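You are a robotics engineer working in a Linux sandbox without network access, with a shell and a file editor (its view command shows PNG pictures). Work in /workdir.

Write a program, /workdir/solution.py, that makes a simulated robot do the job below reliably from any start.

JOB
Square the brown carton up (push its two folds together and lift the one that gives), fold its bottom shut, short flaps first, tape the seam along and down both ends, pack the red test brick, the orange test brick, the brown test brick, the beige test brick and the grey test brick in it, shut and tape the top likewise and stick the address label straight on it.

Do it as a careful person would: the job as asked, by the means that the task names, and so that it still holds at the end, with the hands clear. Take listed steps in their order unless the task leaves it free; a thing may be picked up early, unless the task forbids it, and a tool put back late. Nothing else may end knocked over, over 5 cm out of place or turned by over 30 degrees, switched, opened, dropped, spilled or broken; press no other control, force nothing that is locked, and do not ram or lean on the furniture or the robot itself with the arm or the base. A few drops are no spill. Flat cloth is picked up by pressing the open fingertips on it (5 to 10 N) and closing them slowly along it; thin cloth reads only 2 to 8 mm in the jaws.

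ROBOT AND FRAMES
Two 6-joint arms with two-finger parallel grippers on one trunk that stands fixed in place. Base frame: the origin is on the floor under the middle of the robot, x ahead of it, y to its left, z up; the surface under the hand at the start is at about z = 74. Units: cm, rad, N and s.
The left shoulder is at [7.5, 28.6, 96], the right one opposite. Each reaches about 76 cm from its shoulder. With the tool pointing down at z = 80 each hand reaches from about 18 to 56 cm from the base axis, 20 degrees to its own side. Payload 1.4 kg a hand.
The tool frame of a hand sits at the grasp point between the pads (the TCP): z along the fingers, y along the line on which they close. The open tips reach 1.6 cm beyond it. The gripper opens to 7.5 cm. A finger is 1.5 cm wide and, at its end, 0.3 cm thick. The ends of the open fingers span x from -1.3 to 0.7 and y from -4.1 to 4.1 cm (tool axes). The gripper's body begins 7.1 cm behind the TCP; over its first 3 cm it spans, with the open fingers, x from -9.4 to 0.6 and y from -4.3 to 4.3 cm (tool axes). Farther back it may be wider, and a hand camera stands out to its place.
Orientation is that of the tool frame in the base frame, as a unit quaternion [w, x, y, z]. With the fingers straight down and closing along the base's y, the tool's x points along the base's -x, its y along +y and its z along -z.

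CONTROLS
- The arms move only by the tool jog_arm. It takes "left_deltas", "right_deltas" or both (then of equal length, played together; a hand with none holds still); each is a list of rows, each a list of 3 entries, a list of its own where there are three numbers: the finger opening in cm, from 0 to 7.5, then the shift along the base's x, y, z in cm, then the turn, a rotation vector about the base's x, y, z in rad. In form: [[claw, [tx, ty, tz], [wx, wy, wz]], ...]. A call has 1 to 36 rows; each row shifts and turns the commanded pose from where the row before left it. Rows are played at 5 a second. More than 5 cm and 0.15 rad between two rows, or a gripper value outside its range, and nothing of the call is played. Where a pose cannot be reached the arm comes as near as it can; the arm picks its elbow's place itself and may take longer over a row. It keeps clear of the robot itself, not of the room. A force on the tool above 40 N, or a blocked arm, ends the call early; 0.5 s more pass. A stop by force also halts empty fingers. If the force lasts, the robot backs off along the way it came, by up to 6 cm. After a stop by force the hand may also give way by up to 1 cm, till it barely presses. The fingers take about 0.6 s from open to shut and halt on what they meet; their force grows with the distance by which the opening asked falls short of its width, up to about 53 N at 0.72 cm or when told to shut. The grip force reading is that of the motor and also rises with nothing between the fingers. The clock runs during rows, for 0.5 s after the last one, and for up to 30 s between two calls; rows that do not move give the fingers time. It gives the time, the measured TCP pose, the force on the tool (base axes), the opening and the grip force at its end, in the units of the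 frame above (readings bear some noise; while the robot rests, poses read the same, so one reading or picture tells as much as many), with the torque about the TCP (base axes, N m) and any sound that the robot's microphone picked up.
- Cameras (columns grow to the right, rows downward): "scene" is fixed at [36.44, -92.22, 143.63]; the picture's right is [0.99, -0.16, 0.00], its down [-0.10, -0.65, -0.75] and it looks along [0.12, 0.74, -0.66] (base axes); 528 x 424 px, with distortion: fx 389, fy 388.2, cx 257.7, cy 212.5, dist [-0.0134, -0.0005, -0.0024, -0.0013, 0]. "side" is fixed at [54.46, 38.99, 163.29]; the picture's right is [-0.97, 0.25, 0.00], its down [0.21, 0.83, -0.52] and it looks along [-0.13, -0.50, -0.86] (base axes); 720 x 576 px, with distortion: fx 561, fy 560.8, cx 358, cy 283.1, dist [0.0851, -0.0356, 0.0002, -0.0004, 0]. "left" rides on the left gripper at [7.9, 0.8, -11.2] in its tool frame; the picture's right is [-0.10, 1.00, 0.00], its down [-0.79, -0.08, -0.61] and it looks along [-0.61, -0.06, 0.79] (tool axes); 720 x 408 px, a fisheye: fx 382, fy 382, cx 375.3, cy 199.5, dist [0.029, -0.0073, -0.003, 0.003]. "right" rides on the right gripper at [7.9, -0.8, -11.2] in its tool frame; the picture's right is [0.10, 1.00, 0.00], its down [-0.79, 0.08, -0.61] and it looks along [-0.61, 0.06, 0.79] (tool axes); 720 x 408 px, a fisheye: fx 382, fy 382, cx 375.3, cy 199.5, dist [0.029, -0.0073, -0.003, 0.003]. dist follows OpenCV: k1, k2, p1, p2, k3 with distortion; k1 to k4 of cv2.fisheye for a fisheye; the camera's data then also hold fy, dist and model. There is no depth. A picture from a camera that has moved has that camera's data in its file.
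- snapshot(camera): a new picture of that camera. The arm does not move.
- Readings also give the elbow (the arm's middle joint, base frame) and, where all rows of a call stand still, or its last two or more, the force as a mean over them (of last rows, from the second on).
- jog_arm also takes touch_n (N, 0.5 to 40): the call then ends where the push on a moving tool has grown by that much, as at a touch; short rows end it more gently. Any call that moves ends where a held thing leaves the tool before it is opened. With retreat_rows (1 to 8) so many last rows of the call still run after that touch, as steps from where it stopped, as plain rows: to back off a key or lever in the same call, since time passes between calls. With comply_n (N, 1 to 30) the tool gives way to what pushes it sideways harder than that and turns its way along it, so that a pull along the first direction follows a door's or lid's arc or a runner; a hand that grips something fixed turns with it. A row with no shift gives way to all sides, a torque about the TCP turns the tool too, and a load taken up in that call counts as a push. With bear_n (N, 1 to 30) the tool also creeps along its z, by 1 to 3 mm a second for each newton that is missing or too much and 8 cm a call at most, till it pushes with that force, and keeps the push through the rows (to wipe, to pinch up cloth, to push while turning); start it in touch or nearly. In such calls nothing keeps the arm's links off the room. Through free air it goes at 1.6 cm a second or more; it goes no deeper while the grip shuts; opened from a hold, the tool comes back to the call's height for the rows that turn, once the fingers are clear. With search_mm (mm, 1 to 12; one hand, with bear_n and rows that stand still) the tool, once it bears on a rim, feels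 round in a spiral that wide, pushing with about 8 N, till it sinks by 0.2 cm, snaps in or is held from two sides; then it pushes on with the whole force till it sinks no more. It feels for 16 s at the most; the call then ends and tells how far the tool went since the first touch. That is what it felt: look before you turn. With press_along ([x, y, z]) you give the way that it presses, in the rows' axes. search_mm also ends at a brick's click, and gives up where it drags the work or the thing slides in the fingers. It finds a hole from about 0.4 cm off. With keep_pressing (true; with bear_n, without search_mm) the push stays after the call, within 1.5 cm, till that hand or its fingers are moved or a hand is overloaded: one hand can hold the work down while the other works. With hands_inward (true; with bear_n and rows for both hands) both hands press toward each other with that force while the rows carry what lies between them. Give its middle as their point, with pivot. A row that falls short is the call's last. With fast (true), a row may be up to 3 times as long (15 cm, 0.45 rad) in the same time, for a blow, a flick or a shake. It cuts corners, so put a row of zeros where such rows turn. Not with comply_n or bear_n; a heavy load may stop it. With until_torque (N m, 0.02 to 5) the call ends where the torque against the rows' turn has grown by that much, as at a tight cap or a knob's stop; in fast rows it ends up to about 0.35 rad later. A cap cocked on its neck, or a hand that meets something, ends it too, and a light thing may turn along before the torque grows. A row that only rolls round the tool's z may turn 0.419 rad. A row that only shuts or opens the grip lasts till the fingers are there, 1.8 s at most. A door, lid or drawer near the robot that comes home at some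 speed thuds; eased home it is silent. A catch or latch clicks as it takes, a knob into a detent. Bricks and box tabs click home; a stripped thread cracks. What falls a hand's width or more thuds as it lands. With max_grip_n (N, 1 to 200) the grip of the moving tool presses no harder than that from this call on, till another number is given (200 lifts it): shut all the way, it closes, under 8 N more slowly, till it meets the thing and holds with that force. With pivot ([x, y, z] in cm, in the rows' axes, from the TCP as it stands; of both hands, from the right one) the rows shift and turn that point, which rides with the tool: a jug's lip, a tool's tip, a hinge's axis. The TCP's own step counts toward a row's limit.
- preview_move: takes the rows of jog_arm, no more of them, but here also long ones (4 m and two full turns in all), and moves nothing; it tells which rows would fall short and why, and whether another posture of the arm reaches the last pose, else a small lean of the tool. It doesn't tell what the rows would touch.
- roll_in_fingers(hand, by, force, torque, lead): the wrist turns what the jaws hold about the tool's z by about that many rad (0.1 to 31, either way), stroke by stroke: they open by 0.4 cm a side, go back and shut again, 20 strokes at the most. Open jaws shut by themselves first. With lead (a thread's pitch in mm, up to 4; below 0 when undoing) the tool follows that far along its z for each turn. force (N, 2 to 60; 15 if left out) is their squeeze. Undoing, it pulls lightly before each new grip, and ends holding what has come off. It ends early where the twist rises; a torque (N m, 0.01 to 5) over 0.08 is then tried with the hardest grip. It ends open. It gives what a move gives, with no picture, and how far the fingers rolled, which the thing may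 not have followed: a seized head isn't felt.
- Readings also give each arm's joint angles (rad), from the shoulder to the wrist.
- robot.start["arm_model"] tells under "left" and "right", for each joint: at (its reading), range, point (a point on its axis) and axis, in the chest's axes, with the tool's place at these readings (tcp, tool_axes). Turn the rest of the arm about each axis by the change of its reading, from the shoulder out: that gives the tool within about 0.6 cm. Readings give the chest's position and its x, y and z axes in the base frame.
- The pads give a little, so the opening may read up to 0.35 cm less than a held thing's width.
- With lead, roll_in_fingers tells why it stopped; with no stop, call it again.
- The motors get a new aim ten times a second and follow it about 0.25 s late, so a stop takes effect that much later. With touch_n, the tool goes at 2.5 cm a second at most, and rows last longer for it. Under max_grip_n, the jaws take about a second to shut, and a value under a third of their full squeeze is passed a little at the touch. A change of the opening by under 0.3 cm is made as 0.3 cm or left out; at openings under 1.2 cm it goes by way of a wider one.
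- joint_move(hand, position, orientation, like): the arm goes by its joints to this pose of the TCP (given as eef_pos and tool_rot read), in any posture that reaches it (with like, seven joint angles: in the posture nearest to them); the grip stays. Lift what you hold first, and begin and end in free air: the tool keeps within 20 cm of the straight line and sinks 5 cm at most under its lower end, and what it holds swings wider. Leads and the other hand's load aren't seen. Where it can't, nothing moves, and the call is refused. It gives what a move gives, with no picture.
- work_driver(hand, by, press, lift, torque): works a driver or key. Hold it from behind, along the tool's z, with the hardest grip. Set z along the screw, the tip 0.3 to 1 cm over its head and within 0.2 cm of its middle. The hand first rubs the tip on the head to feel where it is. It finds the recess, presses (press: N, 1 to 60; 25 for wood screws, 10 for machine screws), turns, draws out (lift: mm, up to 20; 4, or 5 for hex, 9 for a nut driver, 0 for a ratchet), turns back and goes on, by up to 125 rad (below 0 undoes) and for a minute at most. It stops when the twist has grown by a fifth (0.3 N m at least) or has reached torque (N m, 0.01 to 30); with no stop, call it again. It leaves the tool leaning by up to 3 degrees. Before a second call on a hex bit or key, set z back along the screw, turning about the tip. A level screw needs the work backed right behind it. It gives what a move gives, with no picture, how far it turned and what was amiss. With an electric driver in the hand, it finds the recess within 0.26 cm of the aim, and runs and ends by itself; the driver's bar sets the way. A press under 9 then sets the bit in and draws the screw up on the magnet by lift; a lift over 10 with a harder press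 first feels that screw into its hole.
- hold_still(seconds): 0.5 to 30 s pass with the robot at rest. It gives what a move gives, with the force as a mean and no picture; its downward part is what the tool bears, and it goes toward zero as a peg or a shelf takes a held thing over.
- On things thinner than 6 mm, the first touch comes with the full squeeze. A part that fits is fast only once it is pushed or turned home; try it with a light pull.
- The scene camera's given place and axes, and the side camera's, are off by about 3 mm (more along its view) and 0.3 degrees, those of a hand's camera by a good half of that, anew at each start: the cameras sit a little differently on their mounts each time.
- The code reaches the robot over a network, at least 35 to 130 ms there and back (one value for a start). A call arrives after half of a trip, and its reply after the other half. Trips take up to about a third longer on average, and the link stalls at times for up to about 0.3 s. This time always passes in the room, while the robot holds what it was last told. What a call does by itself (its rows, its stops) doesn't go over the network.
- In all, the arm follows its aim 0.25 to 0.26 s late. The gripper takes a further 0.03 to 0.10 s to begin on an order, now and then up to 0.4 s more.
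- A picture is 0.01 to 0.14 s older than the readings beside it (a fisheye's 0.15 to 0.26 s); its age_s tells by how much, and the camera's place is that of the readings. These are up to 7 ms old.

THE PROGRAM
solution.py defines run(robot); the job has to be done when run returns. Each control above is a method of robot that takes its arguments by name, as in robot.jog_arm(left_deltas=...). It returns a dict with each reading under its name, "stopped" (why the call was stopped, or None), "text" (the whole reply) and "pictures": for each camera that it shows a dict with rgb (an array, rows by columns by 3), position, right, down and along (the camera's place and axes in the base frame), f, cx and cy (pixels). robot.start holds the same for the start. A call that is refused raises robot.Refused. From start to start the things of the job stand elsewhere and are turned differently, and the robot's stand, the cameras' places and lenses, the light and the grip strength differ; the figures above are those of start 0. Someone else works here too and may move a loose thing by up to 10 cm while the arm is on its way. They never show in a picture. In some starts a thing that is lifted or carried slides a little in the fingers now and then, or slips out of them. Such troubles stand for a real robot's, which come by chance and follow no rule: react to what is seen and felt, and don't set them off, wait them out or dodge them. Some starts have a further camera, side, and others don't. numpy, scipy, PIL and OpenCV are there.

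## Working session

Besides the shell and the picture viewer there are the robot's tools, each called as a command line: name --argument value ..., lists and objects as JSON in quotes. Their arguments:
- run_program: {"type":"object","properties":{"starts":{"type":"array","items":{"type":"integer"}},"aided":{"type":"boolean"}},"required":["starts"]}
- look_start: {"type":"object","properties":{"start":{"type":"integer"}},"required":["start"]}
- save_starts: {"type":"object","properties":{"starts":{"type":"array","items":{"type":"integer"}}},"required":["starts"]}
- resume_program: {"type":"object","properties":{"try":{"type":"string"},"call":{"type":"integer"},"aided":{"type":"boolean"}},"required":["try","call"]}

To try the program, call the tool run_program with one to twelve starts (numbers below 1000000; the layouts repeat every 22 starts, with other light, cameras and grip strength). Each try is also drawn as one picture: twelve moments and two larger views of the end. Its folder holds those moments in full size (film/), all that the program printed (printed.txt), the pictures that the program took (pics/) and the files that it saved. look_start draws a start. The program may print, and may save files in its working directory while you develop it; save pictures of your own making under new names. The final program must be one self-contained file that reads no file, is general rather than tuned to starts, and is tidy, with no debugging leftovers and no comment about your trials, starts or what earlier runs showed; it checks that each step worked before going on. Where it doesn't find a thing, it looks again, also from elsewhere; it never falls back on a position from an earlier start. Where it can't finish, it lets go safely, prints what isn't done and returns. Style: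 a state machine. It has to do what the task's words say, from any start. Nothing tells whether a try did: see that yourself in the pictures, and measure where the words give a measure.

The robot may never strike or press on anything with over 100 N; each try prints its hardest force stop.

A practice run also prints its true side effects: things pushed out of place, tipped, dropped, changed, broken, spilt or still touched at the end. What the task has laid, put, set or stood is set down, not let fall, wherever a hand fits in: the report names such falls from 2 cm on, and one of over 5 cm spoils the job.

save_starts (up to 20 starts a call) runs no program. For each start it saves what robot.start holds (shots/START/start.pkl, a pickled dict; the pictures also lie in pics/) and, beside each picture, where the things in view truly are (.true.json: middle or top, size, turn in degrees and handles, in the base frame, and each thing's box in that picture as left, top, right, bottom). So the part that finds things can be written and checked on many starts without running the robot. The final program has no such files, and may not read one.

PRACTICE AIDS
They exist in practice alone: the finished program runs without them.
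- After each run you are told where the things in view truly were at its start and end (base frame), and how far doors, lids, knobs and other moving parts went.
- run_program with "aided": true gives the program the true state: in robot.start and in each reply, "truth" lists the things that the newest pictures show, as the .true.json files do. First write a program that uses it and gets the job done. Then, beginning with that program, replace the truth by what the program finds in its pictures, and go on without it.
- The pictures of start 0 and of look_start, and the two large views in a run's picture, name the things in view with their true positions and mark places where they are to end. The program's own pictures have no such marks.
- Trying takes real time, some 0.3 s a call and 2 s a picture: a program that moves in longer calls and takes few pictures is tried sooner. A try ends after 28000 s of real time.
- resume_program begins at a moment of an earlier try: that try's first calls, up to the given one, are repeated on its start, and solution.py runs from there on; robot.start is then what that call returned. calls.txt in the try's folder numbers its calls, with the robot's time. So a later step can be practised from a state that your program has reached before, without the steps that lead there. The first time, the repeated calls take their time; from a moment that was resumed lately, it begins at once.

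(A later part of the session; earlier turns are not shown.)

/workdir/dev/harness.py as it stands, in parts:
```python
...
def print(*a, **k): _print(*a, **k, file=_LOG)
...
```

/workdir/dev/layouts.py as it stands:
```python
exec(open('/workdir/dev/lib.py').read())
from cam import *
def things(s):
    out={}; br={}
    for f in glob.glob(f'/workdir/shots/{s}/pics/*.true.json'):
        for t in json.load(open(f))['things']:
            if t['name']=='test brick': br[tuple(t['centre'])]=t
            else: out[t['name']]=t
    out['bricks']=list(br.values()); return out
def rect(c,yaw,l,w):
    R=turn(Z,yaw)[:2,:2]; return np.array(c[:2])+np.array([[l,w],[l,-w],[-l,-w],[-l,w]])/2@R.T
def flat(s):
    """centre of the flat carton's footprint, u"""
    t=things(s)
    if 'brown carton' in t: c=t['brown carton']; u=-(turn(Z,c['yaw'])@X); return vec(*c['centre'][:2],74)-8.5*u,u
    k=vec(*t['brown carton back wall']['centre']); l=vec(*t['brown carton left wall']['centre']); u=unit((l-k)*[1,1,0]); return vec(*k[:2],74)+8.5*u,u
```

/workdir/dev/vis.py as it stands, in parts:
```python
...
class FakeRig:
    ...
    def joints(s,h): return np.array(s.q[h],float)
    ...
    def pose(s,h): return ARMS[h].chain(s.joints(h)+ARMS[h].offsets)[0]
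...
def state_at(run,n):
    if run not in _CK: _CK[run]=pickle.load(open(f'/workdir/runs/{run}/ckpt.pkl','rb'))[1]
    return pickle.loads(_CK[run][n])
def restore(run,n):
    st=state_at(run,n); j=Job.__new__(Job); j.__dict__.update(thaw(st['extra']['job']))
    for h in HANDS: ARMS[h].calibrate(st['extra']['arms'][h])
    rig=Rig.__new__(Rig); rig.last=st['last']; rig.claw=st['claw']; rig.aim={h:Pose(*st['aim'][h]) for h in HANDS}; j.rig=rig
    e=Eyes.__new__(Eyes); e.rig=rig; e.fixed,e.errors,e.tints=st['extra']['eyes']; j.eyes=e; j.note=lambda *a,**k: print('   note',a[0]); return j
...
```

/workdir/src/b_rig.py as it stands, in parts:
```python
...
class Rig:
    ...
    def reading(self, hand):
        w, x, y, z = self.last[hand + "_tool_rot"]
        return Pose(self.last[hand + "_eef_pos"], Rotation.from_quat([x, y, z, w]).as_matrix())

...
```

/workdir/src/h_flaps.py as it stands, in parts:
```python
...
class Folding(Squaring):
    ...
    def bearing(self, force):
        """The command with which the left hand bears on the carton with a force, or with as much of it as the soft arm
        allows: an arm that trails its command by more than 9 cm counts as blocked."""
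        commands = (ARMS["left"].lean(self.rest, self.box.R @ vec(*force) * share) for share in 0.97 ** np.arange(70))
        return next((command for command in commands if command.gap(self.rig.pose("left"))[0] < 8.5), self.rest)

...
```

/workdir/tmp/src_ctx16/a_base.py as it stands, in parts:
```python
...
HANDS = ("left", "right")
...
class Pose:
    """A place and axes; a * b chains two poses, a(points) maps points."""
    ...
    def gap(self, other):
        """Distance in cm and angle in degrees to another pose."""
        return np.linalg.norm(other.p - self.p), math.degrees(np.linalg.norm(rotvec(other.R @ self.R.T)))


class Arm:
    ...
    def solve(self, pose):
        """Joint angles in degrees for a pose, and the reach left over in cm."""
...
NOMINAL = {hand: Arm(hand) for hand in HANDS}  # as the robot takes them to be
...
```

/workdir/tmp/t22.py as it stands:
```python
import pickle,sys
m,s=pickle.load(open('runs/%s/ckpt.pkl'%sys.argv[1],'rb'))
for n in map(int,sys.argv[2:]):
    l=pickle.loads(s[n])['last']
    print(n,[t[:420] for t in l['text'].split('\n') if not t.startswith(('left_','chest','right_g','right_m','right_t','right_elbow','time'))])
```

```bash
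cd /workdir; sed -n 150,271p src/h_flaps.py
```

```text
        rig.move(right=[self.poke("right", -1, a) for a in (120, 90, 65)], left=[self.poke("left", 1, a) for a in (70, 45, 25)], speed=1.5)
        back = self.at("left", heading(-88, 14, -X), (0, LENGTH / 2 + 0.5, -3))
        rig.move(left=[self.poke("left", 1, 0, lift=4), back.shifted(2 * self.box.R[:, 1]), back])
        rig.move(right=[self.poke("right", 1, 40, lift=5), self.poke("right", 1, 40)])
        rig.move(right=[self.poke("right", 1, a, 4) for a in (65, 90, 110, 125, deepest[1])], speed=1)
        rig.wait(8)
        self.note("left over")
        rig.move(right=[self.poke("right", 1, a) for a in (120, 90, 65)], speed=1.5)
        rig.move(right=rig.aim["right"].shifted(9 * Z), left=back.shifted(6 * self.box.R[:, 1] + 5 * Z))
        self.carton.numbers[[5, 7]] = self.carton.expected[[5, 7]] = 82
        self.inspect()
        if self.carton.numbers[[5, 7]].min() < 45:
            raise Setback("the short flaps do not stay down")

    def on_near(self, across, height, dip, force=(0, 0, 0)):
        return self.at("right", heading(12, dip), (across, -3, height), force)

    def on_far(self, angle, lead=0, force=(0, 0, 0), along=8.0):
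        """The left hand with the far flap between its fingers, rolled ahead of it by lead degrees."""
        return self.at("left", turn(-Y, angle + lead) @ heading(-90, 20), on_flap(X, angle, 7)[0] + along * Y, force)

    def over_short_flaps(self, height, push=0.0):
        """The right hand across both short flaps: its fingertips on the left one and the corner of its body on the right one."""
        return self.at("right", plumb(5, 45), (-3.4, 6, height), (0, 0, -push))

    def roll_far_flap(self, *angles, lead=0, rest=2):
        self.rig.move(left=[self.on_far(angle, lead, (0, 0, -1)) for angle in angles], speed=1, spin=5, rest=rest)

    def pinch_far_flap(self, angle):
        rig = self.rig
        self.ready({"left": OPEN, "right": 0}, lambda: {"right": self.on_near(-13, 8, 45), "left": self.on_far(angle, along=16)})
        self.check_place()
        rig.move(left=self.on_far(angle), speed=1.5)
        rig.move(left=self.on_far(angle, force=(0, 0, -1)), claws={"left": 0}, rest=3)
        self.note("pinched %.2f" % rig.width("left"))
        if not 0.12 < rig.width("left") < 0.8:
            raise Setback("the far flap is not in the fingers", "seek_carton")

    def start_far_flap(self):
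        """Short flaps that stand a little high jam the long ones. They are held down till the far flap is over them."""
        rig = self.rig
        self.travel("right", self.over_short_flaps(11))
        rig.move(right=[self.over_short_flaps(2.5)], speed=1.5, rest=0)
        rig.move(right=[self.over_short_flaps(-0.8), self.over_short_flaps(-0.8, 5)], speed=0.8, rest=2)
        self.note("bridged", ["left"])
        self.roll_far_flap(20, 40, 52, lead=6)
        self.note("started w%.2f" % rig.width("left"))
        rig.move(right=self.over_short_flaps(11), speed=2)
        if rig.width("left") > 0.8:
            raise Setback("the far flap does not give", "seek_carton")

    def fold_near_flap(self, far, firm):
        """The right fingertips push the near flap shut, against the left hand's pinch, and stay on it."""
        rig = self.rig
        self.travel("right", self.on_near(-12, 7.3, 45))
        self.roll_far_flap(far)
        held = rig.pose("left").inv() * self.box
        for steps in (((-9, 7.3, 45, 2, 0), (-5.5, 6.5, 45, 6, 2), (-3, 4, 50, 4, 5)), ((-3, 0.3, 55, 0, 8),)):
            rig.move(right=[self.on_near(across, height, dip, (ahead * firm, 0, -down)) for across, height, dip, ahead, down in steps],
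                     left=[self.on_far(far, force=(-ahead * firm, 0, -1)) for *_, ahead, _ in steps], speed=1, rest=2)
            pinch = (self.box * held.inv())(TIP)
            box = self.box.turned(turn(Z, wrap(yaw_of(rig.pose("left") * held) - yaw_of(self.box))), pinch)
            self.carton.numbers[:3] = *(box.p + rig.pose("left")(TIP) - pinch)[:2], yaw_of(box)
            self.note("follow %s tip %s" % (self.carton.numbers[:3].round(1), self.box.inv()(rig.pose("right")(TIP)).round(1)))
            if self.box.inv()(rig.pose("right")(TIP))[0] < -7:
                raise Setback("the near flap does not give", "seek_carton" if self.upright else "short_flaps")

    def long_flaps(self):
        """Creases both long flaps, which then stay more than half shut."""
        rig, (far, near) = self.rig, np.minimum(self.carton.numbers[[4, 6]], 55)
        if min(far, near) > 35:
            return
        self.pinch_far_flap(far)
        if far < 25 and self.upright:
            self.start_far_flap()
            far = 48
        far = far if far > 25 else 0
        self.fold_near_flap(far, near < 25)
        self.roll_far_flap(*(angle for angle in (20, 40, 60, 72) if angle > far), lead=6, rest=15)
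        self.note("far 72")
        self.roll_far_flap(58, 48, rest=1)
        rig.grip("left", 3)
        rig.move(left=self.on_far(48, along=17), speed=1.5)
        rig.move(right=[self.on_near(-5, 6, 50), self.on_near(-9, 11, 50)], speed=2)
        self.carton.numbers[[4, 6]] = 50

    def astride(self, height, push=0.0):
        """The right fingertips on either side of the seam."""
        return self.at("right", plumb(0, -12 - 1.8 * height), (0, -8, height), (0, 0, -push))

    def at_corner(self, gap, height, force=(0, 0, 0)):
        """The left hand round the upper left edge: one fingertip across the seam and the other against the end wall."""
        R = heading(-90, 46) @ turn(Z, -90)
        reach = CORNER / 2 * np.abs(R[:, 1])
        return self.at("left", R, vec(-0.5, LENGTH / 2 + gap, BOARD / 2 + height) - reach, force)

    def shut_flaps(self):
        """The right hand presses both long flaps shut, and the left one takes them over."""
        rig = self.rig
        self.ready({"left": CORNER, "right": OPEN}, lambda: {"left": self.at_corner(7, 5), "right": self.astride(9.5)}, unfold=True)
        if self.carton.numbers[[4, 6]].min() < 35:
            raise Setback("the long flaps stand open", "long_flaps")
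        self.check_place(2.5, 4)
        steps = ((7.5, 0, OPEN), (6, 0, OPEN), (4.5, 0, OPEN), *zip(np.linspace(3.6, 0.2, 9), np.linspace(1, 14, 9), np.linspace(OPEN, 3.5, 9)))
        rig.play({"right": [(self.astride(height, push), claw) for height, push, claw in (*steps, *steps[-1:] * 5)]})
        self.note("astride %s" % self.box.inv()(rig.pose("right")(TIP)).round(1))
        if abs(self.box.inv()(rig.pose("right")(TIP))[2]) > 1.6:
            raise Setback("the long flaps do not go shut", "seek_carton")
        self.carton.numbers[4:] = 90
        self.ready({"left": CORNER}, lambda: {"left": self.at_corner(3, 2.5)})
        rig.move(left=[self.at_corner(1, 1.3), self.at_corner(0, 1.3, (0, -2.5, 0)), self.at_corner(0, 0, (0, -2.5, -4))], speed=0.6, rest=2)
        self.note("corner %s" % (self.box.R.T @ (rig.pose("left")(TIP) - self.at_corner(0, 0)(TIP))).round(1))
        if np.linalg.norm(rig.pose("left")(TIP) - self.at_corner(0, 0)(TIP)) > 1.6:
            raise Setback("the left hand missed the carton's edge", "seek_carton")
        self.bear_down(self.at_corner(0, 0), 0, -2.5, -11)
        self.holding = True
        rig.move(right=[self.astride(0), self.astride(7)], speed=1.5)
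        self.travel("right", VIEW_CARTON["right"], OPEN)
        seen = self.look(self.carton, "scene", *HANDS, count=60)
        self.note("held %s" % self.box.inv()(rig.pose("left")(TIP)).round(1))
        if not seen or self.carton.numbers[[4, 6]].min() < 70:
            raise Setback("the left hand does not hold both long flaps", "seek_carton")
```

```bash
cd /workdir; for r in runs/07[45]*; do echo "-- $r"; dev/ol $(basename $r) 400 | grep -E "roll \[(14.2 -0.7|13.6 -0.9|13.6 -5.8 40|11.4  1.4|14.7)|tape seen" | sed -E 's/axis.*//; s/lbf.*//; s/ktf.*//' | cut -c1-130; done
```

```text
-- runs/074_start225
   #208 roll [14.2 -0.7 40. ] -> [ 0.  15.1 -1.4] rips 7 true [-2.4 16.3 -1.6] h 41 
   #209 roll [13.6 -0.9 40. ] -> [-1.6 12.1 -0.7] rips 7 true [-3.9 13.3 -0.9] h 37 
   #210 roll [13.6 -5.8 40. ] -> [-0.8 13.  -5.9] rips 7 true [-2.8 13.4 -6.2] h 39 
   #212 roll [14.2 -0.7 40. ] -> [ 0.  15.1 -1.5] rips 7 true [-2.5 15.3 -1.7] h 41 
   #213 roll [13.6 -0.9 40. ] -> [-1.  12.9 -0.7] rips 7 true [-2.9 13.3 -0.9] h 39 
   #214 roll [13.6 -5.8 40. ] -> [-0.9 13.  -5.8] rips 7 true [-2.9 13.2 -6. ] h 39 
   TRUE #237 tape seen [0.01 0.31 0.3  0.02 0.01 0.  ] [ 0.73  0.73  0.7   0.71  0.71  0.71  0.41 -0.02 -0.01 -0.01 -0.01] lw 88; 
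   #287 roll [14.2 -0.7 40. ] -> [ 0.2 14.9 -1.2] rips 11 true [-1.3 15.4 -0.9] h 40 
   #288 roll [13.6 -0.9 40. ] -> [-1.1 12.3 -1. ] rips 11 true [-2.2 13.2 -0.8] h 38 
   #289 roll [13.6 -5.8 40. ] -> [-0.8 12.9 -5.8] rips 11 true [-1.9 13.2 -5.7] h 39 
   #291 roll [14.2 -0.7 40. ] -> [ 0.2 15.1 -1.4] rips 11 true [-1.3 14.9 -1.1] h 41 
   #292 roll [13.6 -0.9 40. ] -> [-0.9 12.7 -0.9] rips 11 true [-2.1 13.2 -0.7] h 39 
   #293 roll [13.6 -5.8 40. ] -> [-0.7 13.  -5.9] rips 11 true [-1.8 13.1 -5.7] h 39 
   TRUE #317 tape seen [0.21 0.22 0.22 0.   0.01 0.02] [0.75 0.73 0.71 0.71 0.72 0.71 0.71 0.71 0.71 0.72 0.27] lw 88; rbf 93; car
   #368 roll [14.2 -0.7 40. ] -> [ 0.3 14.5 -1.8] rips 14 true [-2.7 14.8 -2.4] h 41 
   #369 roll [13.6 -0.9 40. ] -> [-2.6 10.3 -1.1] rips 14 true [-3.  13.2 -1.7] h 36 
   #370 roll [13.6 -5.8 40. ] -> [-2.3 10.4 -6. ] rips 14 true [-2.1 13.2 -6.6] h 37 
   #372 roll [14.2 -0.7 40. ] -> [ 0.4 14.5 -1.5] rips 14 true [ 0.3 14.8 -2.3] h 42 
   #373 roll [13.6 -0.9 40. ] -> [-3.   9.6 -0. ] rips 14 true [-1.9 13.3 -0.5] h 36 
   #374 roll [13.6 -5.8 40. ] -> [-2.4  9.6 -4.7] rips 14 true [-0.9 13.3 -5.4] h 36 
   TRUE #398 tape seen [ inf  inf  inf 0.01 0.   0.  ] [0.72 0.69 0.7  0.7  0.71 0.72 0.72 0.71 0.72 0.72 0.24] lw 88; carton [46.
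-- runs/074_start231
   #185 roll [14.2 -0.7 40. ] -> [-0.8 14.3  0.8] rips 11 true [-0.7 12.8  0.7] h 41 
   #250 roll [14.2 -0.7 40. ] -> [ 0.4 15.9 -1.1] rips 12 true [ 0.9 14.6 -0.9] h 42 
   #251 roll [13.6 -0.9 40. ] -> [-1.  13.5 -1.7] rips 13 true [-0.6 13.2 -1.9] h 40 
   #252 roll [13.6 -5.8 40. ] -> [-1.4 13.2 -6.8] rips 14 true [-0.8 13.2 -6.9] h 40 
   #319 roll [14.2 -0.7 40. ] -> [ 0.8 16.2 -0.8] rips 13 true [ 1.3 14.9 -0.6] h 45 
   #320 roll [13.6 -0.9 40. ] -> [-0.5 13.8 -1.2] rips 14 true [ 0.2 13.1 -1.3] h 43 
   #321 roll [13.6 -5.8 40. ] -> [-0.4 13.1 -1.8] rips 14 true [ 0.2 13.4 -1.9] h 44 
   #406 roll [14.2 -0.7 40. ] -> [ 0.7 15.8 -0.6] rips 12 true [ 1.  15.3 -0.4] h 42 
   #407 roll [13.6 -0.9 40. ] -> [-0.8 13.2 -1. ] rips 13 true [-0.5 12.9 -1. ] h 39 
   #408 roll [13.6 -5.8 40. ] -> [-0.7 13.1 -6.1] rips 15 true [-0.3 13.  -6.2] h 40 
   #473 roll [14.2 -0.7 40. ] -> [ 0.1 14.9 -1.3] rips 11 true [ 0.5 13.9 -1.1] h 40 
   #474 roll [13.6 -0.9 40. ] -> [-0.6 13.2 -1.1] rips 12 true [-0.3 13.2 -1.2] h 40 
   #475 roll [13.6 -5.8 40. ] -> [-0.5 13.1 -6.3] rips 13 true [-0.1 13.2 -6.4] h 40 
   TRUE #499 tape seen [0.43 0.4  0.39 0.79 0.79 0.79] [0.77 0.75 0.73 0.73 0.69 0.7  0.72 0.73 0.75 0.76 0.77] 
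-- runs/074_start234
   #216 roll [14.2 -0.7 40. ] -> [ 0.4 15.1 -0.4] rips 12 true [-0.1 14.5 -0.2] h 42 
   #304 roll [14.2 -0.7 40. ] -> [ 0.3 14.9 -0.6] rips 12 true [ 0.4 14.4 -0.1] h 42 
   #305 roll [13.6 -0.9 40. ] -> [-0.7 13.  -1.3] rips 13 true [-0.4 12.9 -0.9] h 40 
   #306 roll [13.6 -5.8 40. ] -> [-0.7 13.1 -6.4] rips 15 true [-0.4 13.2 -6.2] h 41 
   TRUE #330 tape seen [0.3  0.3  0.31 0.76 0.76 0.73] [0.77 0.77 0.75 0.72 0.72 0.58 0.64 0.63 0.66 0.68 0.71] lw 88; rbf 93; car
-- runs/074_start238
   #456 roll [14.2 -0.7 40. ] -> [-0.2 14.4  0.9] rips 12 true [-0.7 13.6  1.4] h 39 
-- runs/075_start247
   #231 roll [11.4  1.4 42. ] -> [-0.4 11.1  1.4] rips 12 true [-0.5 10.   1.8] h 40 
   #232 roll [14.7  1.6 40. ] -> [-0.3 15.5  0.3] rips 12 true [-0.3 14.7  0.5] h 40 
   #237 roll [14.2 -0.7 40. ] -> [ 0.2 14.4 -0.1] rips 12 true [ 0.1 13.8 -0. ] h 38 
   #238 roll [13.6 -0.9 40. ] -> [-0.1 13.4 -0. ] rips 13 true [ 0.2 13.   0. ] h 39 
   #239 roll [13.6 -5.8 40. ] -> [-0.4 12.9 -5.5] rips 14 true [-0.2 13.3 -5.4] h 38 
   TRUE #262 tape seen [0.3  0.28 0.3  0.77 0.75 0.77] [0.74 0.72 0.71 0.71 0.71 0.72 0.71 0.71 0.72 0.72 0.72] lw 88; carton [34.
-- runs/075_start248
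   #294 roll [11.4  1.4 42. ] -> [-0.7 13.3 -0.9] rips 13 true [-1.  13.6 -0.2] h 44 
   #295 roll [14.7  1.6 40. ] -> [-0.4 15.5  1.1] rips 13 true [-0.7 15.7  1.8] h 39 
   #300 roll [14.2 -0.7 40. ] -> [ 0.2 14.4 -0.3] rips 13 true [ 0.  14.9  0.2] h 39 
   #301 roll [13.6 -0.9 40. ] -> [-0.8 12.   0.3] rips 13 true [-1.1 12.6  1. ] h 36 
   #302 roll [13.6 -5.8 40. ] -> [ 0.2 13.5 -5.1] rips 14 true [-0.1 13.1 -4.5] h 39 
   #304 roll [14.2 -0.7 40. ] -> [ 0.3 14.5 -0.5] rips 14 true [-0.2 14.2  0.1] h 39 
   #305 roll [13.6 -0.9 40. ] -> [-3.8  8.1  1.3] rips 15 true [-4.3  8.   1.9] h 31 
   #374 roll [11.4  1.4 42. ] -> [-0.1 11.4  1.1] rips 14 true [-0.5 11.2  1.6] h 40 
   #375 roll [14.7  1.6 40. ] -> [-0.1 15.3  0.5] rips 14 true [-0.5 15.1  1. ] h 39 
   #380 roll [14.2 -0.7 40. ] -> [ 0.3 14.4 -0.3] rips 14 true [ 0.2 14.4  0.1] h 39 
   #381 roll [13.6 -0.9 40. ] -> [-0.4 12.7 -0.1] rips 15 true [-0.4 13.1  0.4] h 38 
   #382 roll [13.6 -5.8 40. ] -> [-0.  13.2 -5.3] rips 17 true [-0.  13.1 -5. ] h 39 
   TRUE #405 tape seen [0.3  0.3  0.3  0.8  0.79 0.8 ] [0.73 0.72 0.72 0.71 0.71 0.73 0.73 0.73 0.73 0.69 0.71] 
   #701 roll [11.4  1.4 42. ] -> [-0.6 11.1  1. ] rips 13 true [-1.1 10.8  1.7] h 39 
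   #702 roll [14.7  1.6 40. ] -> [-0.4 15.3  0.6] rips 13 true [-0.8 15.2  0.9] h 40 
   #708 roll [14.2 -0.7 40. ] -> [ 0.3 14.5 -0.2] rips 13 true [-0.1 14.6  0.1] h 38 
   #709 roll [13.6 -0.9 40. ] -> [-0.3 12.6  0.1] rips 14 true [-0.7 12.9  0.4] h 37 
   #710 roll [13.6 -5.8 40. ] -> [-0.1 13.2 -5.2] rips 17 true [-0.2 13.  -4.7] h 38 
   TRUE #733 tape seen [0.34 0.34 0.34  inf  inf  inf] [0.72 0.72 0.7  0.72 0.7  0.69 0.71 0.72 0.74 0.76 0.67] 
-- runs/075_start253
   #195 roll [11.4  1.4 42. ] -> [-0.6 11.1  1. ] rips 13 true [-0.3 10.2  1.6] h 39 
   #196 roll [14.7  1.6 40. ] -> [-0.3 15.3  0.5] rips 13 true [ 0.1 14.6  1. ] h 39 
   #202 roll [14.2 -0.7 40. ] -> [ 0.4 14.6  0.2] rips 13 true [ 0.9 14.3  0.2] h 39 
   #203 roll [13.6 -0.9 40. ] -> [ 0.  13.   0.5] rips 14 true [ 0.5 12.9  0.5] h 38 
   #204 roll [13.6 -5.8 40. ] -> [-0.1 13.1 -4.9] rips 16 true [ 0.4 13.1 -5.1] h 39 
   TRUE #228 tape seen [0.46 0.42 0.39 0.8  0.78 0.78] [0.78 0.78 0.63 0.61 0.64 0.66 0.68 0.7  0.72 0.73 0.76] 
-- runs/075_start256
   #226 roll [11.4  1.4 42. ] -> [-0.8 11.4  1.3] rips 12 true [-0.4 10.5  1.6] h 40 
   #227 roll [14.7  1.6 40. ] -> [-0.5 15.4  1.1] rips 12 true [ 0.1 14.7  1.2] h 39 
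   #232 roll [14.2 -0.7 40. ] -> [ 0.2 14.4 -0.3] rips 12 true [ 0.5 13.9 -0.2] h 39 
   #233 roll [13.6 -0.9 40. ] -> [-0.1 13.2  0.1] rips 13 true [ 0.3 13.  -0. ] h 40 
   #234 roll [13.6 -5.8 40. ] -> [-0.2 13.1 -5.4] rips 15 true [ 0.4 13.  -5.4] h 39 
   TRUE #257 tape seen [0.26 0.28 0.28 0.86 0.84 0.87] [0.7  0.72 0.72 0.7  0.72 0.72 0.72 0.72 0.72 0.74 0.75] 
   #615 roll [11.4  1.4 42. ] -> [-0.4 11.1  1.2] rips 12 true [-0.4 10.2  1.6] h 39 
   #616 roll [14.7  1.6 40. ] -> [-0.3 15.2  0.6] rips 12 true [-0.  14.4  0.9] h 38 
   #622 roll [14.2 -0.7 40. ] -> [ 0.5 14.5 -0.1] rips 12 true [ 0.7 14.4 -0.1] h 39 
   #623 roll [13.6 -0.9 40. ] -> [-0.  13.2 -0.1] rips 13 true [ 0.4 13.3 -0.1] h 38 
   #624 roll [13.6 -5.8 40. ] -> [-0.1 13.1 -5.4] rips 15 true [ 0.6 13.3 -5.3] h 38 
   TRUE #647 tape seen [0.29 0.28 0.29  inf  inf  inf] [0.75 0.77 0.75 0.74 0.72 0.74 0.73 0.74 0.74 0.76 0.76] 
```

```bash
cd /workdir; sed -n 1,149p src/h_flaps.py; python3 - <<'E'
exec(open('/workdir/dev/vis.py').read())
for r,ns in (('075_start248',(219,220,221,222,223,273,274,275,276,277,355,357,358)),('075_start256',(525,592,593,595,596))):
  for n in ns:
    st=state_at(r,n); j=restore(r,n)
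    print(r,n,[np.round(Pose(*st['sent'][h]).gap(j.rig.reading(h)),1) for h in HANDS], np.round(j.rig.joints('left')), np.round(NOMINAL['left'].solve(Pose(*st['sent']['left']))[0]-j.rig.joints('left'),1))
E
```

```text
CREASE = 45
DRIFT = vec(-1.3, -1.6, 4)  # how the carton gives while its short flaps are creased
CORNER = 5.5  # the opening with which the left hand fits round the carton's edge


def on_flap(out, angle, radius, lift=0.0):
    """A point over a flap's outer face and that face's normal, in the carton's frame.

    out is the way that the flap's wall faces; angle is 0 for an open flap and 90 for a shut one."""
    hinge = LONG * out if out[0] else SHORT * out - 0.4 * Z
    fold = turn(np.cross(out, Z), angle)
    return hinge + fold @ (radius * Z + lift * out), fold @ out


def at_end_walls(axis, left, right, squeeze=9.0, gap=0.0):
    """Commands for the closed fingertips to squeeze the end walls along the y of a frame; left and right are headings."""
    poses = {"right": (-1, heading(*right) @ turn(Z, 30)), "left": (1, heading(*left) @ turn(Z, 20))}
    return {hand: ARMS[hand].lean(axis * tip(R, (0, side * (LENGTH / 2 + 0.55 + gap), 0)), axis.R @ vec(0, -side * squeeze, 0.07 * squeeze))
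            for hand, (side, R) in poses.items()}


def in_step(*steps):
    return {hand: [step[hand] for step in steps] for hand in HANDS}


class Folding(Squaring):
    """Folding the upper flaps of the standing carton."""

    @property
    def box(self):
        return rim(self.upright, self.carton.numbers)

    def at(self, hand, R, point, force=(0, 0, 0)):
        """The command that holds the fingertips at a point of the carton, pushing with a force."""
        return ARMS[hand].lean(self.box * tip(R, point), self.box.R @ vec(*force))

    def bearing(self, force):
        """The command with which the left hand bears on the carton with a force, or with as much of it as the soft arm
        allows: an arm that trails its command by more than 9 cm counts as blocked."""
        commands = (ARMS["left"].lean(self.rest, self.box.R @ vec(*force) * share) for share in 0.97 ** np.arange(70))
        return next((command for command in commands if command.gap(self.rig.pose("left"))[0] < 8.5), self.rest)

    def bear_down(self, pose, *force):
        """Makes the left fingertips bear on the carton from where they are read to be."""
        self.rest = pose.shifted(self.rig.pose("left")(TIP) - pose(TIP))
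        self.brace(*force)

    def brace(self, *force):
        if not self.rig.move(left=self.bearing(force), speed=1.2, rest=2):
            raise Setback("the left hand could not bear on the carton", "seek_carton")

    def ready(self, claws, hover, unfold=False):
        """Takes the hands to their poses by the standing carton, hover(), and follows it if it is seen to stand elsewhere."""
        for _ in range(3):
            before, poses = self.box, hover()
            for hand, pose in poses.items():
                self.travel(hand, pose, claws[hand])
            self.rig.settle(**poses)
            if not self.look(self.carton, "scene", *poses, count=60, unfold=unfold):
                break
            distance, angle = before.gap(self.box)
            if distance < 2 and angle < 7:
                return
        raise Setback("the carton was not where it had been", "seek_carton")

    def check_place(self, distance=4.5, angle=11):
        if self.tries < 3 and np.greater(on_table(self.carton.numbers).gap(on_table(self.work_place)), (distance, angle)).any():
            raise Setback("the carton has strayed from the work place", "shift_carton")

    def squeeze_ends(self, tips):
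        """Takes the carton between the closed fingertips; tips(squeeze, gap) gives the commands for both hands."""
        rig = self.rig
        for hand, pose in tips(0, 3).items():
            self.travel(hand, pose, 0)
        rig.settle(**tips(0, 3))
        rig.move(**in_step(tips(0), tips(9)), speed=0.7, spin=3, rest=2)
        span = np.linalg.norm(rig.pose("left")(TIP) - rig.pose("right")(TIP))
        self.note("squeezed %.1f" % span, ["scene"])
        if abs(span - LENGTH - 1) > 2.5:
            raise Setback("the carton is not between the fingertips", "seek_carton")

    def shift_carton(self):
        """Slides the carton back to the work place. One whose walls can still shear is drawn by a flap instead."""
        if not self.upright and self.carton.numbers[7] < 50:
            return "crease_flaps"

        def tips(squeeze, gap=0.0):
            return at_end_walls(self.box * Pose((-5.5, 0, -4.5)), (-100, 32), (20, 26), squeeze, gap)

        self.squeeze_ends(tips)
        self.carton.numbers[:3] = self.work_place
        self.rig.move(**tips(9), speed=0.8, spin=2, rest=3)
        self.rig.move(**in_step(tips(0), tips(0, 3)), speed=1)
        self.inspect()
        return self.broken_off

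    def poke(self, hand, side, angle, push=0.0, lift=0.5):
        """The closed fingertips on the short flap at the left (side 1) or the right (side -1)."""
        point, normal = on_flap(side * Y, angle, 6.5, lift)
        if hand == "left":
            R = heading(-88, 24, -X)
        elif side < 0:
            R = plumb(np.interp(angle, [0, 90, 148], [32, 18, 10]), np.interp(angle, [0, 90, 153], [5, -16, -24]))
        else:
            R = plumb(np.interp(angle, [40, 90, 148], [25, 18, 10]), np.interp(angle, [40, 90, 148], [-18, -5, 8]))
        return self.at(hand, R, point, -push * normal)

    def by_right_flap(self, angle, radius=5.0, down=0.0):
        """The right hand with the right short flap between its fingers."""
        R = turn(-X, angle) @ turn(Y, -25) @ frame(-Z, -X)
        pose = self.at("right", R, on_flap(-Y, angle, radius)[0], (0, 0, -down))
        return pose.turned(turn(Z, self.carton.numbers[3] - 90), self.box(-SHORT * Y))

    def crease_flaps(self):
        """The open tube shears away from a push. So the right hand pinches its short flap, draws the carton by it to the
        work place and bends it in, which wedges the walls square; then the left hand bends the other one as far."""
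        rig, (_, at_left, _, at_right) = self.rig, np.minimum(self.carton.numbers[4:], CREASE)
        self.ready({"left": OPEN, "right": 5}, lambda: {"left": VIEW_CARTON["left"], "right": self.by_right_flap(at_right, 11)})
        rig.move(right=[self.by_right_flap(at_right, radius) for radius in (10, 5)], speed=1.2)
        rig.grip("right", 0)
        self.note("pinched %.2f" % rig.width("right"))
        if rig.width("right") < 0.12:
            raise Setback("the short flap is not in the fingers", "seek_carton")
        self.carton.numbers[:4] = *(self.work_place - DRIFT), 90
        rig.move(right=self.by_right_flap(at_right, down=0.3), speed=1, spin=3)
        rig.move(right=[self.by_right_flap(angle, down=1.5) for angle in np.linspace(at_right, CREASE + 3, 5)], speed=1, spin=4, rest=2)
        self.note("rolled")
        self.travel("left", self.poke("left", 1, at_left, lift=4.5), 0)
        rig.move(left=[self.poke("left", 1, angle, 3.5) for angle in np.linspace(at_left, CREASE, 4)], speed=1, rest=4)
        self.note("creased")
        rig.move(left=self.poke("left", 1, 24, lift=4), right=[self.by_right_flap(angle, down=0.5) for angle in (34, 24)], speed=1.2, spin=4)
        rig.grip("right", 4)
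        rig.move(right=self.by_right_flap(24, 11), speed=2)
        self.carton.numbers[[0, 1, 2, 5, 7]] = *self.work_place, 24, 24

    def short_flaps(self):
        """Folds both short flaps in together, then each in turn far past shut, so that they stay down."""
        rig, deepest = self.rig, (136, 136) if self.upright else (153, 147)
        _, at_left, _, at_right = np.minimum(self.carton.numbers[4:], 40)
        self.ready({"left": 0, "right": 0}, lambda: {"right": self.poke("right", -1, at_right, lift=4), "left": self.poke("left", 1, at_left, lift=4)})
        self.check_place()
        sweep = [(a, f) for a, f in ((-10, 0), (0, 0), (15, 3), (30, 4), (50, 4), (70, 4), (88, 3)) if a > min(at_left, at_right) - 8]
        rig.move(left=[self.poke("left", 1, a, f) for a, f in sweep], right=[self.poke("right", -1, a, f) for a, f in sweep], speed=1)
        self.note("both")
        rig.move(right=[self.poke("right", -1, a, 4) for a in (110, 125, deepest[0])], speed=1)
        rig.wait(8)
        self.note("right over")
075_start248 219 [array([ 8.7, 14.8]), array([3.7, 7.9])] [48. 36. 87. 20. 84. 83.] [ 0.1  4.8  2.1  7.4  2.9 -1.3]
075_start248 220 [array([ 8.8, 14.8]), array([3.4, 6.8])] [48. 36. 87. 20. 84. 83.] [ 0.1  4.8  2.1  7.4  2.9 -1.3]
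075_start248 221 [array([ 6.8, 10.4]), array([ 6.8, 18.4])] [48. 36. 87. 19. 84. 83.] [ 0.3  4.9  1.   3.9  3.8 -0.3]
075_start248 222 [array([ 6.8, 10.4]), array([ 7.4, 16.9])] [48. 36. 87. 19. 84. 83.] [ 0.3  4.9  1.   3.9  3.8 -0.3]
075_start248 223 [array([ 6.8, 10.4]), array([ 6.6, 17.6])] [48. 36. 87. 19. 84. 83.] [ 0.3  4.9  1.   3.9  3.8 -0.3]
075_start248 273 [array([ 8.6, 14.2]), array([3.5, 6.7])] [48. 37. 85. 21. 85. 84.] [ 0.1  4.6  2.4  6.9  2.5 -1.2]
075_start248 274 [array([ 6.9, 10.3]), array([ 7. , 17.7])] [48. 37. 85. 20. 85. 84.] [ 0.1  4.8  1.4  3.7  3.2 -0.2]
075_start248 275 [array([ 6.9, 10.3]), array([ 7.3, 16.8])] [48. 37. 85. 20. 85. 84.] [ 0.1  4.8  1.4  3.7  3.3 -0.2]
075_start248 276 [array([ 6.9, 10.3]), array([ 6.5, 16.4])] [48. 37. 85. 20. 85. 84.] [ 0.1  4.8  1.4  3.7  3.3 -0.2]
075_start248 277 [array([ 7.7, 13.6]), array([4.1, 8.8])] [48. 37. 85. 20. 85. 84.] [ 0.   3.5  2.3  7.9  1.7 -1.3]
075_start248 355 [array([ 7.2, 10.4]), array([ 7.1, 18. ])] [49. 37. 84. 21. 85. 84.] [ 0.2  5.1  1.6  3.4  3.1 -0.2]
075_start248 357 [array([ 7.2, 10.4]), array([ 7. , 17.2])] [49. 37. 84. 21. 85. 84.] [ 0.2  5.1  1.6  3.4  3.1 -0.2]
075_start248 358 [array([ 8. , 13.7]), array([5. , 8.3])] [49. 37. 84. 21. 85. 84.] [ 0.1  3.8  2.2  7.8  1.6 -1.1]
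075_start256 525 [array([ 8.9, 14.4]), array([3. , 6.1])] [49. 43. 95. -2. 84. 84.] [ 0.   4.8  1.5  7.9  2.7 -1.7]
075_start256 592 [array([ 9.1, 14.7]), array([3.1, 6.3])] [49. 44. 94. -1. 85. 84.] [-0.1  3.9  2.6  7.9  2.2 -1.6]
075_start256 593 [array([6.2, 9.1]), array([ 5.7, 18.8])] [49. 44. 93. -1. 85. 84.] [ 0.1  3.3  1.7  3.7  2.8 -0.3]
075_start256 595 [array([6.2, 9.2]), array([ 6.7, 17.4])] [49. 44. 93. -1. 85. 84.] [ 0.1  3.3  1.8  3.7  2.8 -0.3]
075_start256 596 [array([ 7.8, 13. ]), array([3.5, 6.8])] [49. 44. 93. -1. 85. 84.] [-0.1  2.5  2.9  7.4  1.1 -1.3]
```

```bash
cd /workdir; grep -E "^ *224 " runs/075_start248/calls.txt | cut -c1-1500; python3 tmp/t22.py 075_start248 223 224 | cut -c1-600; python3 - <<'E'
exec(open('/workdir/dev/vis.py').read())
r='075_start248'
j=restore(r,223)
c=j.bearing((0,-2,-11)); print(c.gap(j.rig.pose('left')), j.rig.pose('left').p, c.p)
j2=restore(r,224); print(j2.rig.pose('left').p, c.gap(j2.rig.pose('left')))
j=restore(r,276); c=j.bearing((0,-2,-11)); print(c.gap(j.rig.pose('left')))
E
for r in runs/07*; do dev/ol $(basename $r) 400 | grep "was blocked" | sed "s/^/$(basename $r) /" | cut -c1-200; done
```

```text
224 499.1 s jog_arm
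223 ['right_eef_pos: [56.55, -43.95, 110.37]', 'right_wrist_force: [-3.4, 1.1, -8.7]', 'right_joint angles: [-0.548, 0.562, 0.0, 1.038, 0.656, 0.428, -0.401]', "right joints allow a turn about the tool's z of: [2.269, -1.745]", 'heard: rip']
224 ['right_eef_pos: [56.32, -44.64, 109.88]', 'right_wrist_force: [-0.3, 0.5, -3.7]', 'right_joint angles: [-0.552, 0.503, 0.0, 1.148, 0.56, 0.487, -0.387]', "left joints allow a turn about the tool's z of: [3.491, -0.524]", "right joints allow a turn about the tool's z of: [2.443, -1.571]", 'heard: rip', 'stops so far: 1', 'stopped in row 10 (left hand): the arm was blocked; the commanded pose is now the measured one']
(np.float64(8.268090948396441), 13.991065177322572) [ 36.75 -16.6   92.51] [ 34.42 -13.06  85.41]
[ 36.87 -16.97  93.08] (np.float64(8.949590521131103), 15.565581461266705)
(np.float64(8.43922688417512), 14.023586511009418)
070_start154 #198 t460 jog l p[ 42.  -19.2  96.3] F[-1.  3.  7.] w4.03 stopped in row 5 (left hand): the arm was blocked (hand on something outside); the commanded pose is now the measured one
070_start154 #500 t1112 jog l p[ 52.9 -12.6  87.8] F[1. 7. 8.] w3.96 stopped in row 4 (left hand): the arm was blocked (hand on something outside); the commanded pose is now the measured one
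071_start154 #510 t1139 jog l p[ 44.7 -18.6  86.9] F[-3.  4.  6.] w4.03 stopped in row 5 (left hand): the arm was blocked (hand on something outside); the commanded pose is now the measured one
072_start189 #151 t336 jog l p[ 38.6 -22.4  96.3] F[-1.  2.  5.] w4.03 stopped in row 5 (left hand): the arm was blocked (hand on something outside); the commanded pose is now the measured one
073_start203 #283 t633 jog l p[ 32.2 -24.2  89. ] F[-0. -3. -1.] w0.00 | r p[ 45.8 -48.9  90.4] F[  8. -13.  -1.] w0.00 stopped in row 10 (left hand): the arm was blocked (hand on something outside); 
074_start225 #405 t992 jog l p[ 33.7 -23.5  90.5] F[ 1.  0. -2.] w0.00 | r p[ 45.  -49.3  88.7] F[  7. -15.  -3.] w0.00 stopped in row 25 (left hand): the arm was blocked (hand on something outside); 
075_start247 #167 t383 jog l p[ 30.  -20.8  89.4] F[ 0.  4. -2.] w0.00 | r p[ 39.6 -47.3  89.5] F[ 4. -9. -1.] w0.00 stopped in row 17 (left hand): the arm was blocked (hand on something outside); the
075_start248 #224 t499 jog l p[ 38.9 -15.5  91.1] F[ 1. -0.  9.] w5.49 | r p[ 56.3 -44.6 109.9] F[ 4. -4. -2.] w2.18 heard: rip // stopped in row 10 (left hand): the arm was blocked; the commanded pos
```

```bash
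cd /workdir; for r in runs/07[2-5]*; do awk -v r=$(basename $r) '/^== /{s=$2} /travel (left|right)/{for(i=1;i<=NF;i++) if($i=="travel" && $(i+2)<1.0) print r, s, $2, $(i+1), $(i+2), $(i+4)}' $r/log.txt; done; cat src/f_gun.py
```

```text
072_start189 tape #256 right 0.6 1
072_start189 seek_carton #279 right -0.2 1
072_start189 tape #305 right -2.6 1
072_start189 tape #313 right -2.8 0
072_start197 tape #194 left -5.4 0
072_start197 tape #195 left -5.4 0
072_start197 tape #198 left -5.4 0
072_start197 tape #201 left -5.4 0
072_start197 tape #204 left -5.4 0
072_start197 tape #207 left -5.4 0
073_start209 seek_carton #243 right -1.3 1
073_start209 seek_carton #303 right -1.6 1
073_start209 seek_carton #383 right -1.5 1
073_start216 seek_carton #439 right 0.5 2
074_start225 shift_carton #406 right 0.8 1
074_start225 put_brick #497 right 0.9 2
074_start231 seek_carton #324 right 0.9 2
074_start234 seek_carton #228 left -0.4 0
074_start234 pack #436 left -0.0 0
074_start234 pack #457 left -2.9 0
075_start247 set_brick #424 right -3.5 1
075_start256 stick_label #660 left 0.6 0
075_start256 stick_label #671 right 0.6 0


GUN_WEIGHT = 5.0
WORK = Pose((-19.3, 3.2, -0.4), frame(turn(Y, -15) @ -Z, X))  # the grip for taping, with the camera towards the roller
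CARRY = [Pose((-20.3, 3.2, -0.4), frame(turn(Y, -tilt) @ -Z, -X)) for tilt in (20, 30, 42)]  # grips for moving the gun
PARKING = ((43, -60, 30), (41, -66, 20), (48, -72, 0), (48, -78, -10))  # the first two suit both kinds of grip


class Gun(Bench):
    """Picking the tape gun up and laying it down, always with the right hand."""

    def with_gun(self, gun):
        """The command under which the hand carries the gun at a pose."""
        return ARMS["right"].lean(gun * self.gun_grip, GUN_WEIGHT * Z, gun(BALANCE))

    def holds_gun(self):
        return 1.6 < self.rig.width("right") < 3.4 and self.rig.claw["right"] == 0

    def reach(self, grip, *places):
        """The least margin of the arm's joints for a grip on the gun lying at these places."""
        return ARMS["right"].margin(*((gun_lying(*place) * grip).shifted(rise * Z) for place in places for rise in (0, 7)))

    def take_gun(self, grip, rise=3.0):
        rig = self.rig

        def hold():
            return gun_lying(*self.gun.numbers) * grip

        if not self.approach("right", self.gun, lambda: hold().shifted(7 * Z), 6):
            raise Setback("the tape gun was not where it had been", "seek_gun")
        if self.gun_home is None:
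            self.gun_home = self.gun.numbers.copy()
        rig.move(right=[hold().shifted(3.5 * Z), hold()], speed=1.5, rest=2)
        rig.grip("right", 0)
        self.gun_grip, lying = grip, gun_lying(*self.gun.numbers)
        self.loads["right"] = [(grip.inv() * pose, prism) for pose, prism in GUN]
        if self.holds_gun():
            rig.move(right=[self.with_gun(lying), self.with_gun(lying.shifted(rise * Z))], speed=1)
        self.check_gun()

    def check_gun(self):
        if not self.holds_gun():
            self.rig.grip("right", 6)
            self.gun_grip, self.loads["right"] = None, []
            self.rig.move(right=self.rig.aim["right"].shifted(8 * Z))
            raise Setback("the tape gun is not in the hand", "seek_gun")

    def lay_gun(self, place):
        rig, lying = self.rig, gun_lying(*place)
        self.travel("right", self.with_gun(lying.shifted(3 * Z)))
        self.check_gun()
        rig.settle(right=lying.shifted(3 * Z) * self.gun_grip)
        rig.move(right=[self.with_gun(lying.shifted(0.3 * Z)), lying * self.gun_grip], speed=0.7, rest=2)
        rig.grip("right", 6)
        self.gun_grip, self.loads["right"] = None, []
        rig.move(right=rig.aim["right"].shifted(7 * Z), speed=2, rest=2)
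        self.gun.numbers = vec(*place)
        if not self.look(self.gun, "right"):
            raise Setback("the tape gun is not where it was laid", "seek_gun")

    def move_gun(self, place):
        if not self.gun_grip:
            self.take_gun(max(CARRY, key=lambda grip: min(self.reach(grip, self.gun.numbers, place), 20)))
        self.lay_gun(place)

    def return_gun(self):
        """Lays the gun back where it lay at first, or just beside that place if the carton now stands too near."""
        blocks = blocks_of(self.carton.parts())

        def merit(place):
            hands = [arm_balls("right", gun_lying(*place) * grip, 6) for grip in CARRY]
            room = clearance(np.vstack([body_points(gun_shape(place)), *hands]), blocks)
            return min(room, 1.5) - np.linalg.norm((place - self.gun_home) * (0.4, 0.4, 0.07))

        place = max((self.gun_home + (x, y, yaw) for x in (0, -1.5, 1.5) for y in (0, -1.5, -3) for yaw in (0, 8, 16)), key=merit)
        self.note("gun home %s %.1f" % (place - self.gun_home, merit(place)))
        self.move_gun(place)
        if np.greater(on_table(self.gun.numbers).gap(on_table(self.gun_home)), (3.6 + 0.2 * self.tries, 22)).any():
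            raise Setback("the tape gun is not back at its place")
```

```bash
cd /workdir; dev/ol 075_start248 300 "== pack t1" "== short" | grep -B4 "did not get" | cut -c1-300; python3 tmp/t22.py 075_start248 472 473 474 475 476 | cut -c1-500; dev/ol 075_start247 200 "== pack t864" "== seek_b"; sed -n 1,60p src/d_eyes.py
```

```text
   TRUE #464 held [ 0.12 -0.01 -0.21 -0.62 -1.23 -0.77] 50/55 lw 88; carton [52.8, -19.1, 79.2] yaw -57.0 tilt 90
   TRUE #467 down [ 1.2 -6.  -7.9] carton [52.8, -19.1, 79.2] yaw -57.0 tilt 90
== pack t1040 from #471 real 1966
   TRUE #472 pass brown right (1, -15, 0, 0, 8) 0.72 to [ 41.   0. 320.] 1.00 carton [53.0, -18.9, 79.2] yaw -57.0 tilt 90
pack: the right arm did not get through
--
   TRUE #552 picked grey w4.17 carton [53.0, -18.9, 79.2] yaw -57.0 tilt 90
== set_brick t1202 from #552 real 2173
== pack t1214 from #558 real 2188
   TRUE #558 pack grey (1, 4, -2.4, 0) row 1 1.00 lw 88; carton [53.0, -18.9, 79.2] yaw -57.0 tilt 90
pack: the right arm did not get through
472 ['right_eef_pos: [31.27, -49.52, 104.11]', 'right_wrist_force: [1.0, 0.2, -2.2]', 'right_joint angles: [-0.925, 0.056, 0.0, 1.595, 1.368, 0.801, -1.503]', "right joints allow a turn about the tool's z of: [3.84, -0.524]", 'stops so far: 1']
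473 ['right_eef_pos: [55.24, -8.11, 98.62]', 'right_wrist_force: [-0.8, 0.0, 0.3]', 'right_joint angles: [0.412, 1.047, 0.0, 0.229, 1.524, 1.299, -1.337]', 'right hand out of reach, approached as far as the arm can: row 23 (row 23: joint 4 at its end (1 is at the shoulder); short by 2.4 cm and 0.035 rad)', "right joints allow a turn about the tool's z of: [0.0, -0.698]", 'stops so far: 1']
474 ['right_eef_pos: [55.51, -9.67, 97.96]', 'right_wrist_force: [-0.2, 0.3, -4.9]', 'right_joint angles: [0.375, 1.059, 0.0, 0.223, 1.543, 1.272, -1.349]', 'right hand out of reach, approached as far as the arm can: row 2 (row 2: joint 4 at its end (1 is at the shoulder); short by 0.9 cm and 0.017 rad)', "right joints allow a turn about the tool's z of: [0.0, -0.698]", 'stops so far: 1']
475 ['right_eef_pos: [55.49, -9.75, 97.81]', 'right_wrist_force: [0.9, 0.6, -2.2]', 'right_joint angles: [0.374, 1.061, 0.0, 0.227, 1.543, 1.271, -1.349]', "right joints allow a turn about the tool's z of: [0.0, -0.698]", 'stops so far: 1']
476 ['right_eef_pos: [55.44, -11.17, 105.44]', 'right_wrist_force: [-0.1, -0.1, -3.0]', 'right_joint angles: [0.346, 0.878, 0.0, 0.3, 1.496, 1.262, -1.361]', "right joints allow a turn about the tool's z of: [0.0, -0.524]", 'stops so far: 1']
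== pack t864 from #392 real 1573
   TRUE #393 pass grey right (-1, -15, 0, 0, 16) 0.54 to [ 41.   0. 100.] 1.00 carton [51.8, -27.4, 79.2] yaw -63.0 tilt 90
   look [(397, 'right')] ('grey',) True 70/70 [54.6 -6.5 83.5] moved [ 0.  0. -0.]
   TRUE #400 picked grey w0.76 lw 88; carton [51.8, -27.4, 79.2] yaw -63.0 tilt 90
pack: the brick is not in the hand
== seek_bricks t897 from #405 real 1618


class Fitted:
    """Counts the outline points that the latest fit had in view, and those that lay on an edge."""

    seen = matched = 0

    def sure(self, count, share=0.55):
        return self.matched >= count and self.matched >= share * self.seen


class Thing(Fitted):
    """Something in the pictures: shape(numbers) lists its prisms with their poses, and x, y and yaw come first."""

    def __init__(self, shape, numbers, spread=(), hinges=()):
        self.shape, self.numbers = shape, np.array(numbers, float)
        self.hinges = hinges  # which of the numbers are angles of folds, to be found anywhere between open and shut
        self.spread = np.r_[np.tile((10, 10, 30), len(numbers) > len(spread)), spread]
        self.expected = self.numbers.copy()

    def parts(self):
        return self.shape(self.numbers)


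class Shot(Fitted):
    """A picture in terms of brightness and colour ratios, with the camera that took it and what the arms hide."""

    def __init__(self, name, picture, rig):
        self.name, self.picture = name, picture
        self.given = Pose(picture["position"], np.column_stack([picture[k] for k in ("right", "down", "along")]))
        self.joints = {h: rig.joints(h) for h in HANDS}
        self.widths = {h: rig.width(h) for h in HANDS}
        self.wobble = np.zeros(6)
        logs = np.log(cv2.GaussianBlur(np.float32(picture["rgb"]), (0, 0), 0.7) + 8)
        self.features = np.dstack([logs.mean(2), logs[..., 0] - logs[..., 1], logs[..., 1] - logs[..., 2]])
        self.pose = self.free = None
        self.maps = {}

    def place(self, error, wobble):
        """Where the camera truly was, given its calibration and this picture's own small error."""
        pose = self.given
        if self.name in HANDS:
            arm, joints = Arm(self.name, error[6:]), self.joints[self.name]
            pose = arm.chain(joints + arm.offsets)[0] * NOMINAL[self.name].chain(joints)[0].inv() * pose
        return pose * nudge(error[:6] + wobble)

    def project(self, points):
        local = (np.asarray(points, np.float32) - np.float32(self.pose.p)) @ np.float32(self.pose.R)
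        x, y, z = np.moveaxis(local, -1, 0)
        lens = self.picture
        k = [float(v) for v in lens.get("dist", np.zeros(5))]
        if lens.get("model") == "fisheye":
            r = np.hypot(x, y) + 1e-9
            t = np.minimum(np.arctan2(r, z), 1.5)
            s = t * t
            gain = t * (1 + s * (k[0] + s * (k[1] + s * (k[2] + s * k[3])))) / r
            x, y = x * gain, y * gain
        else:
            z = np.maximum(z, 0.9 * np.hypot(x, y) + 1e-6)
            x, y = x / z, y / z
```

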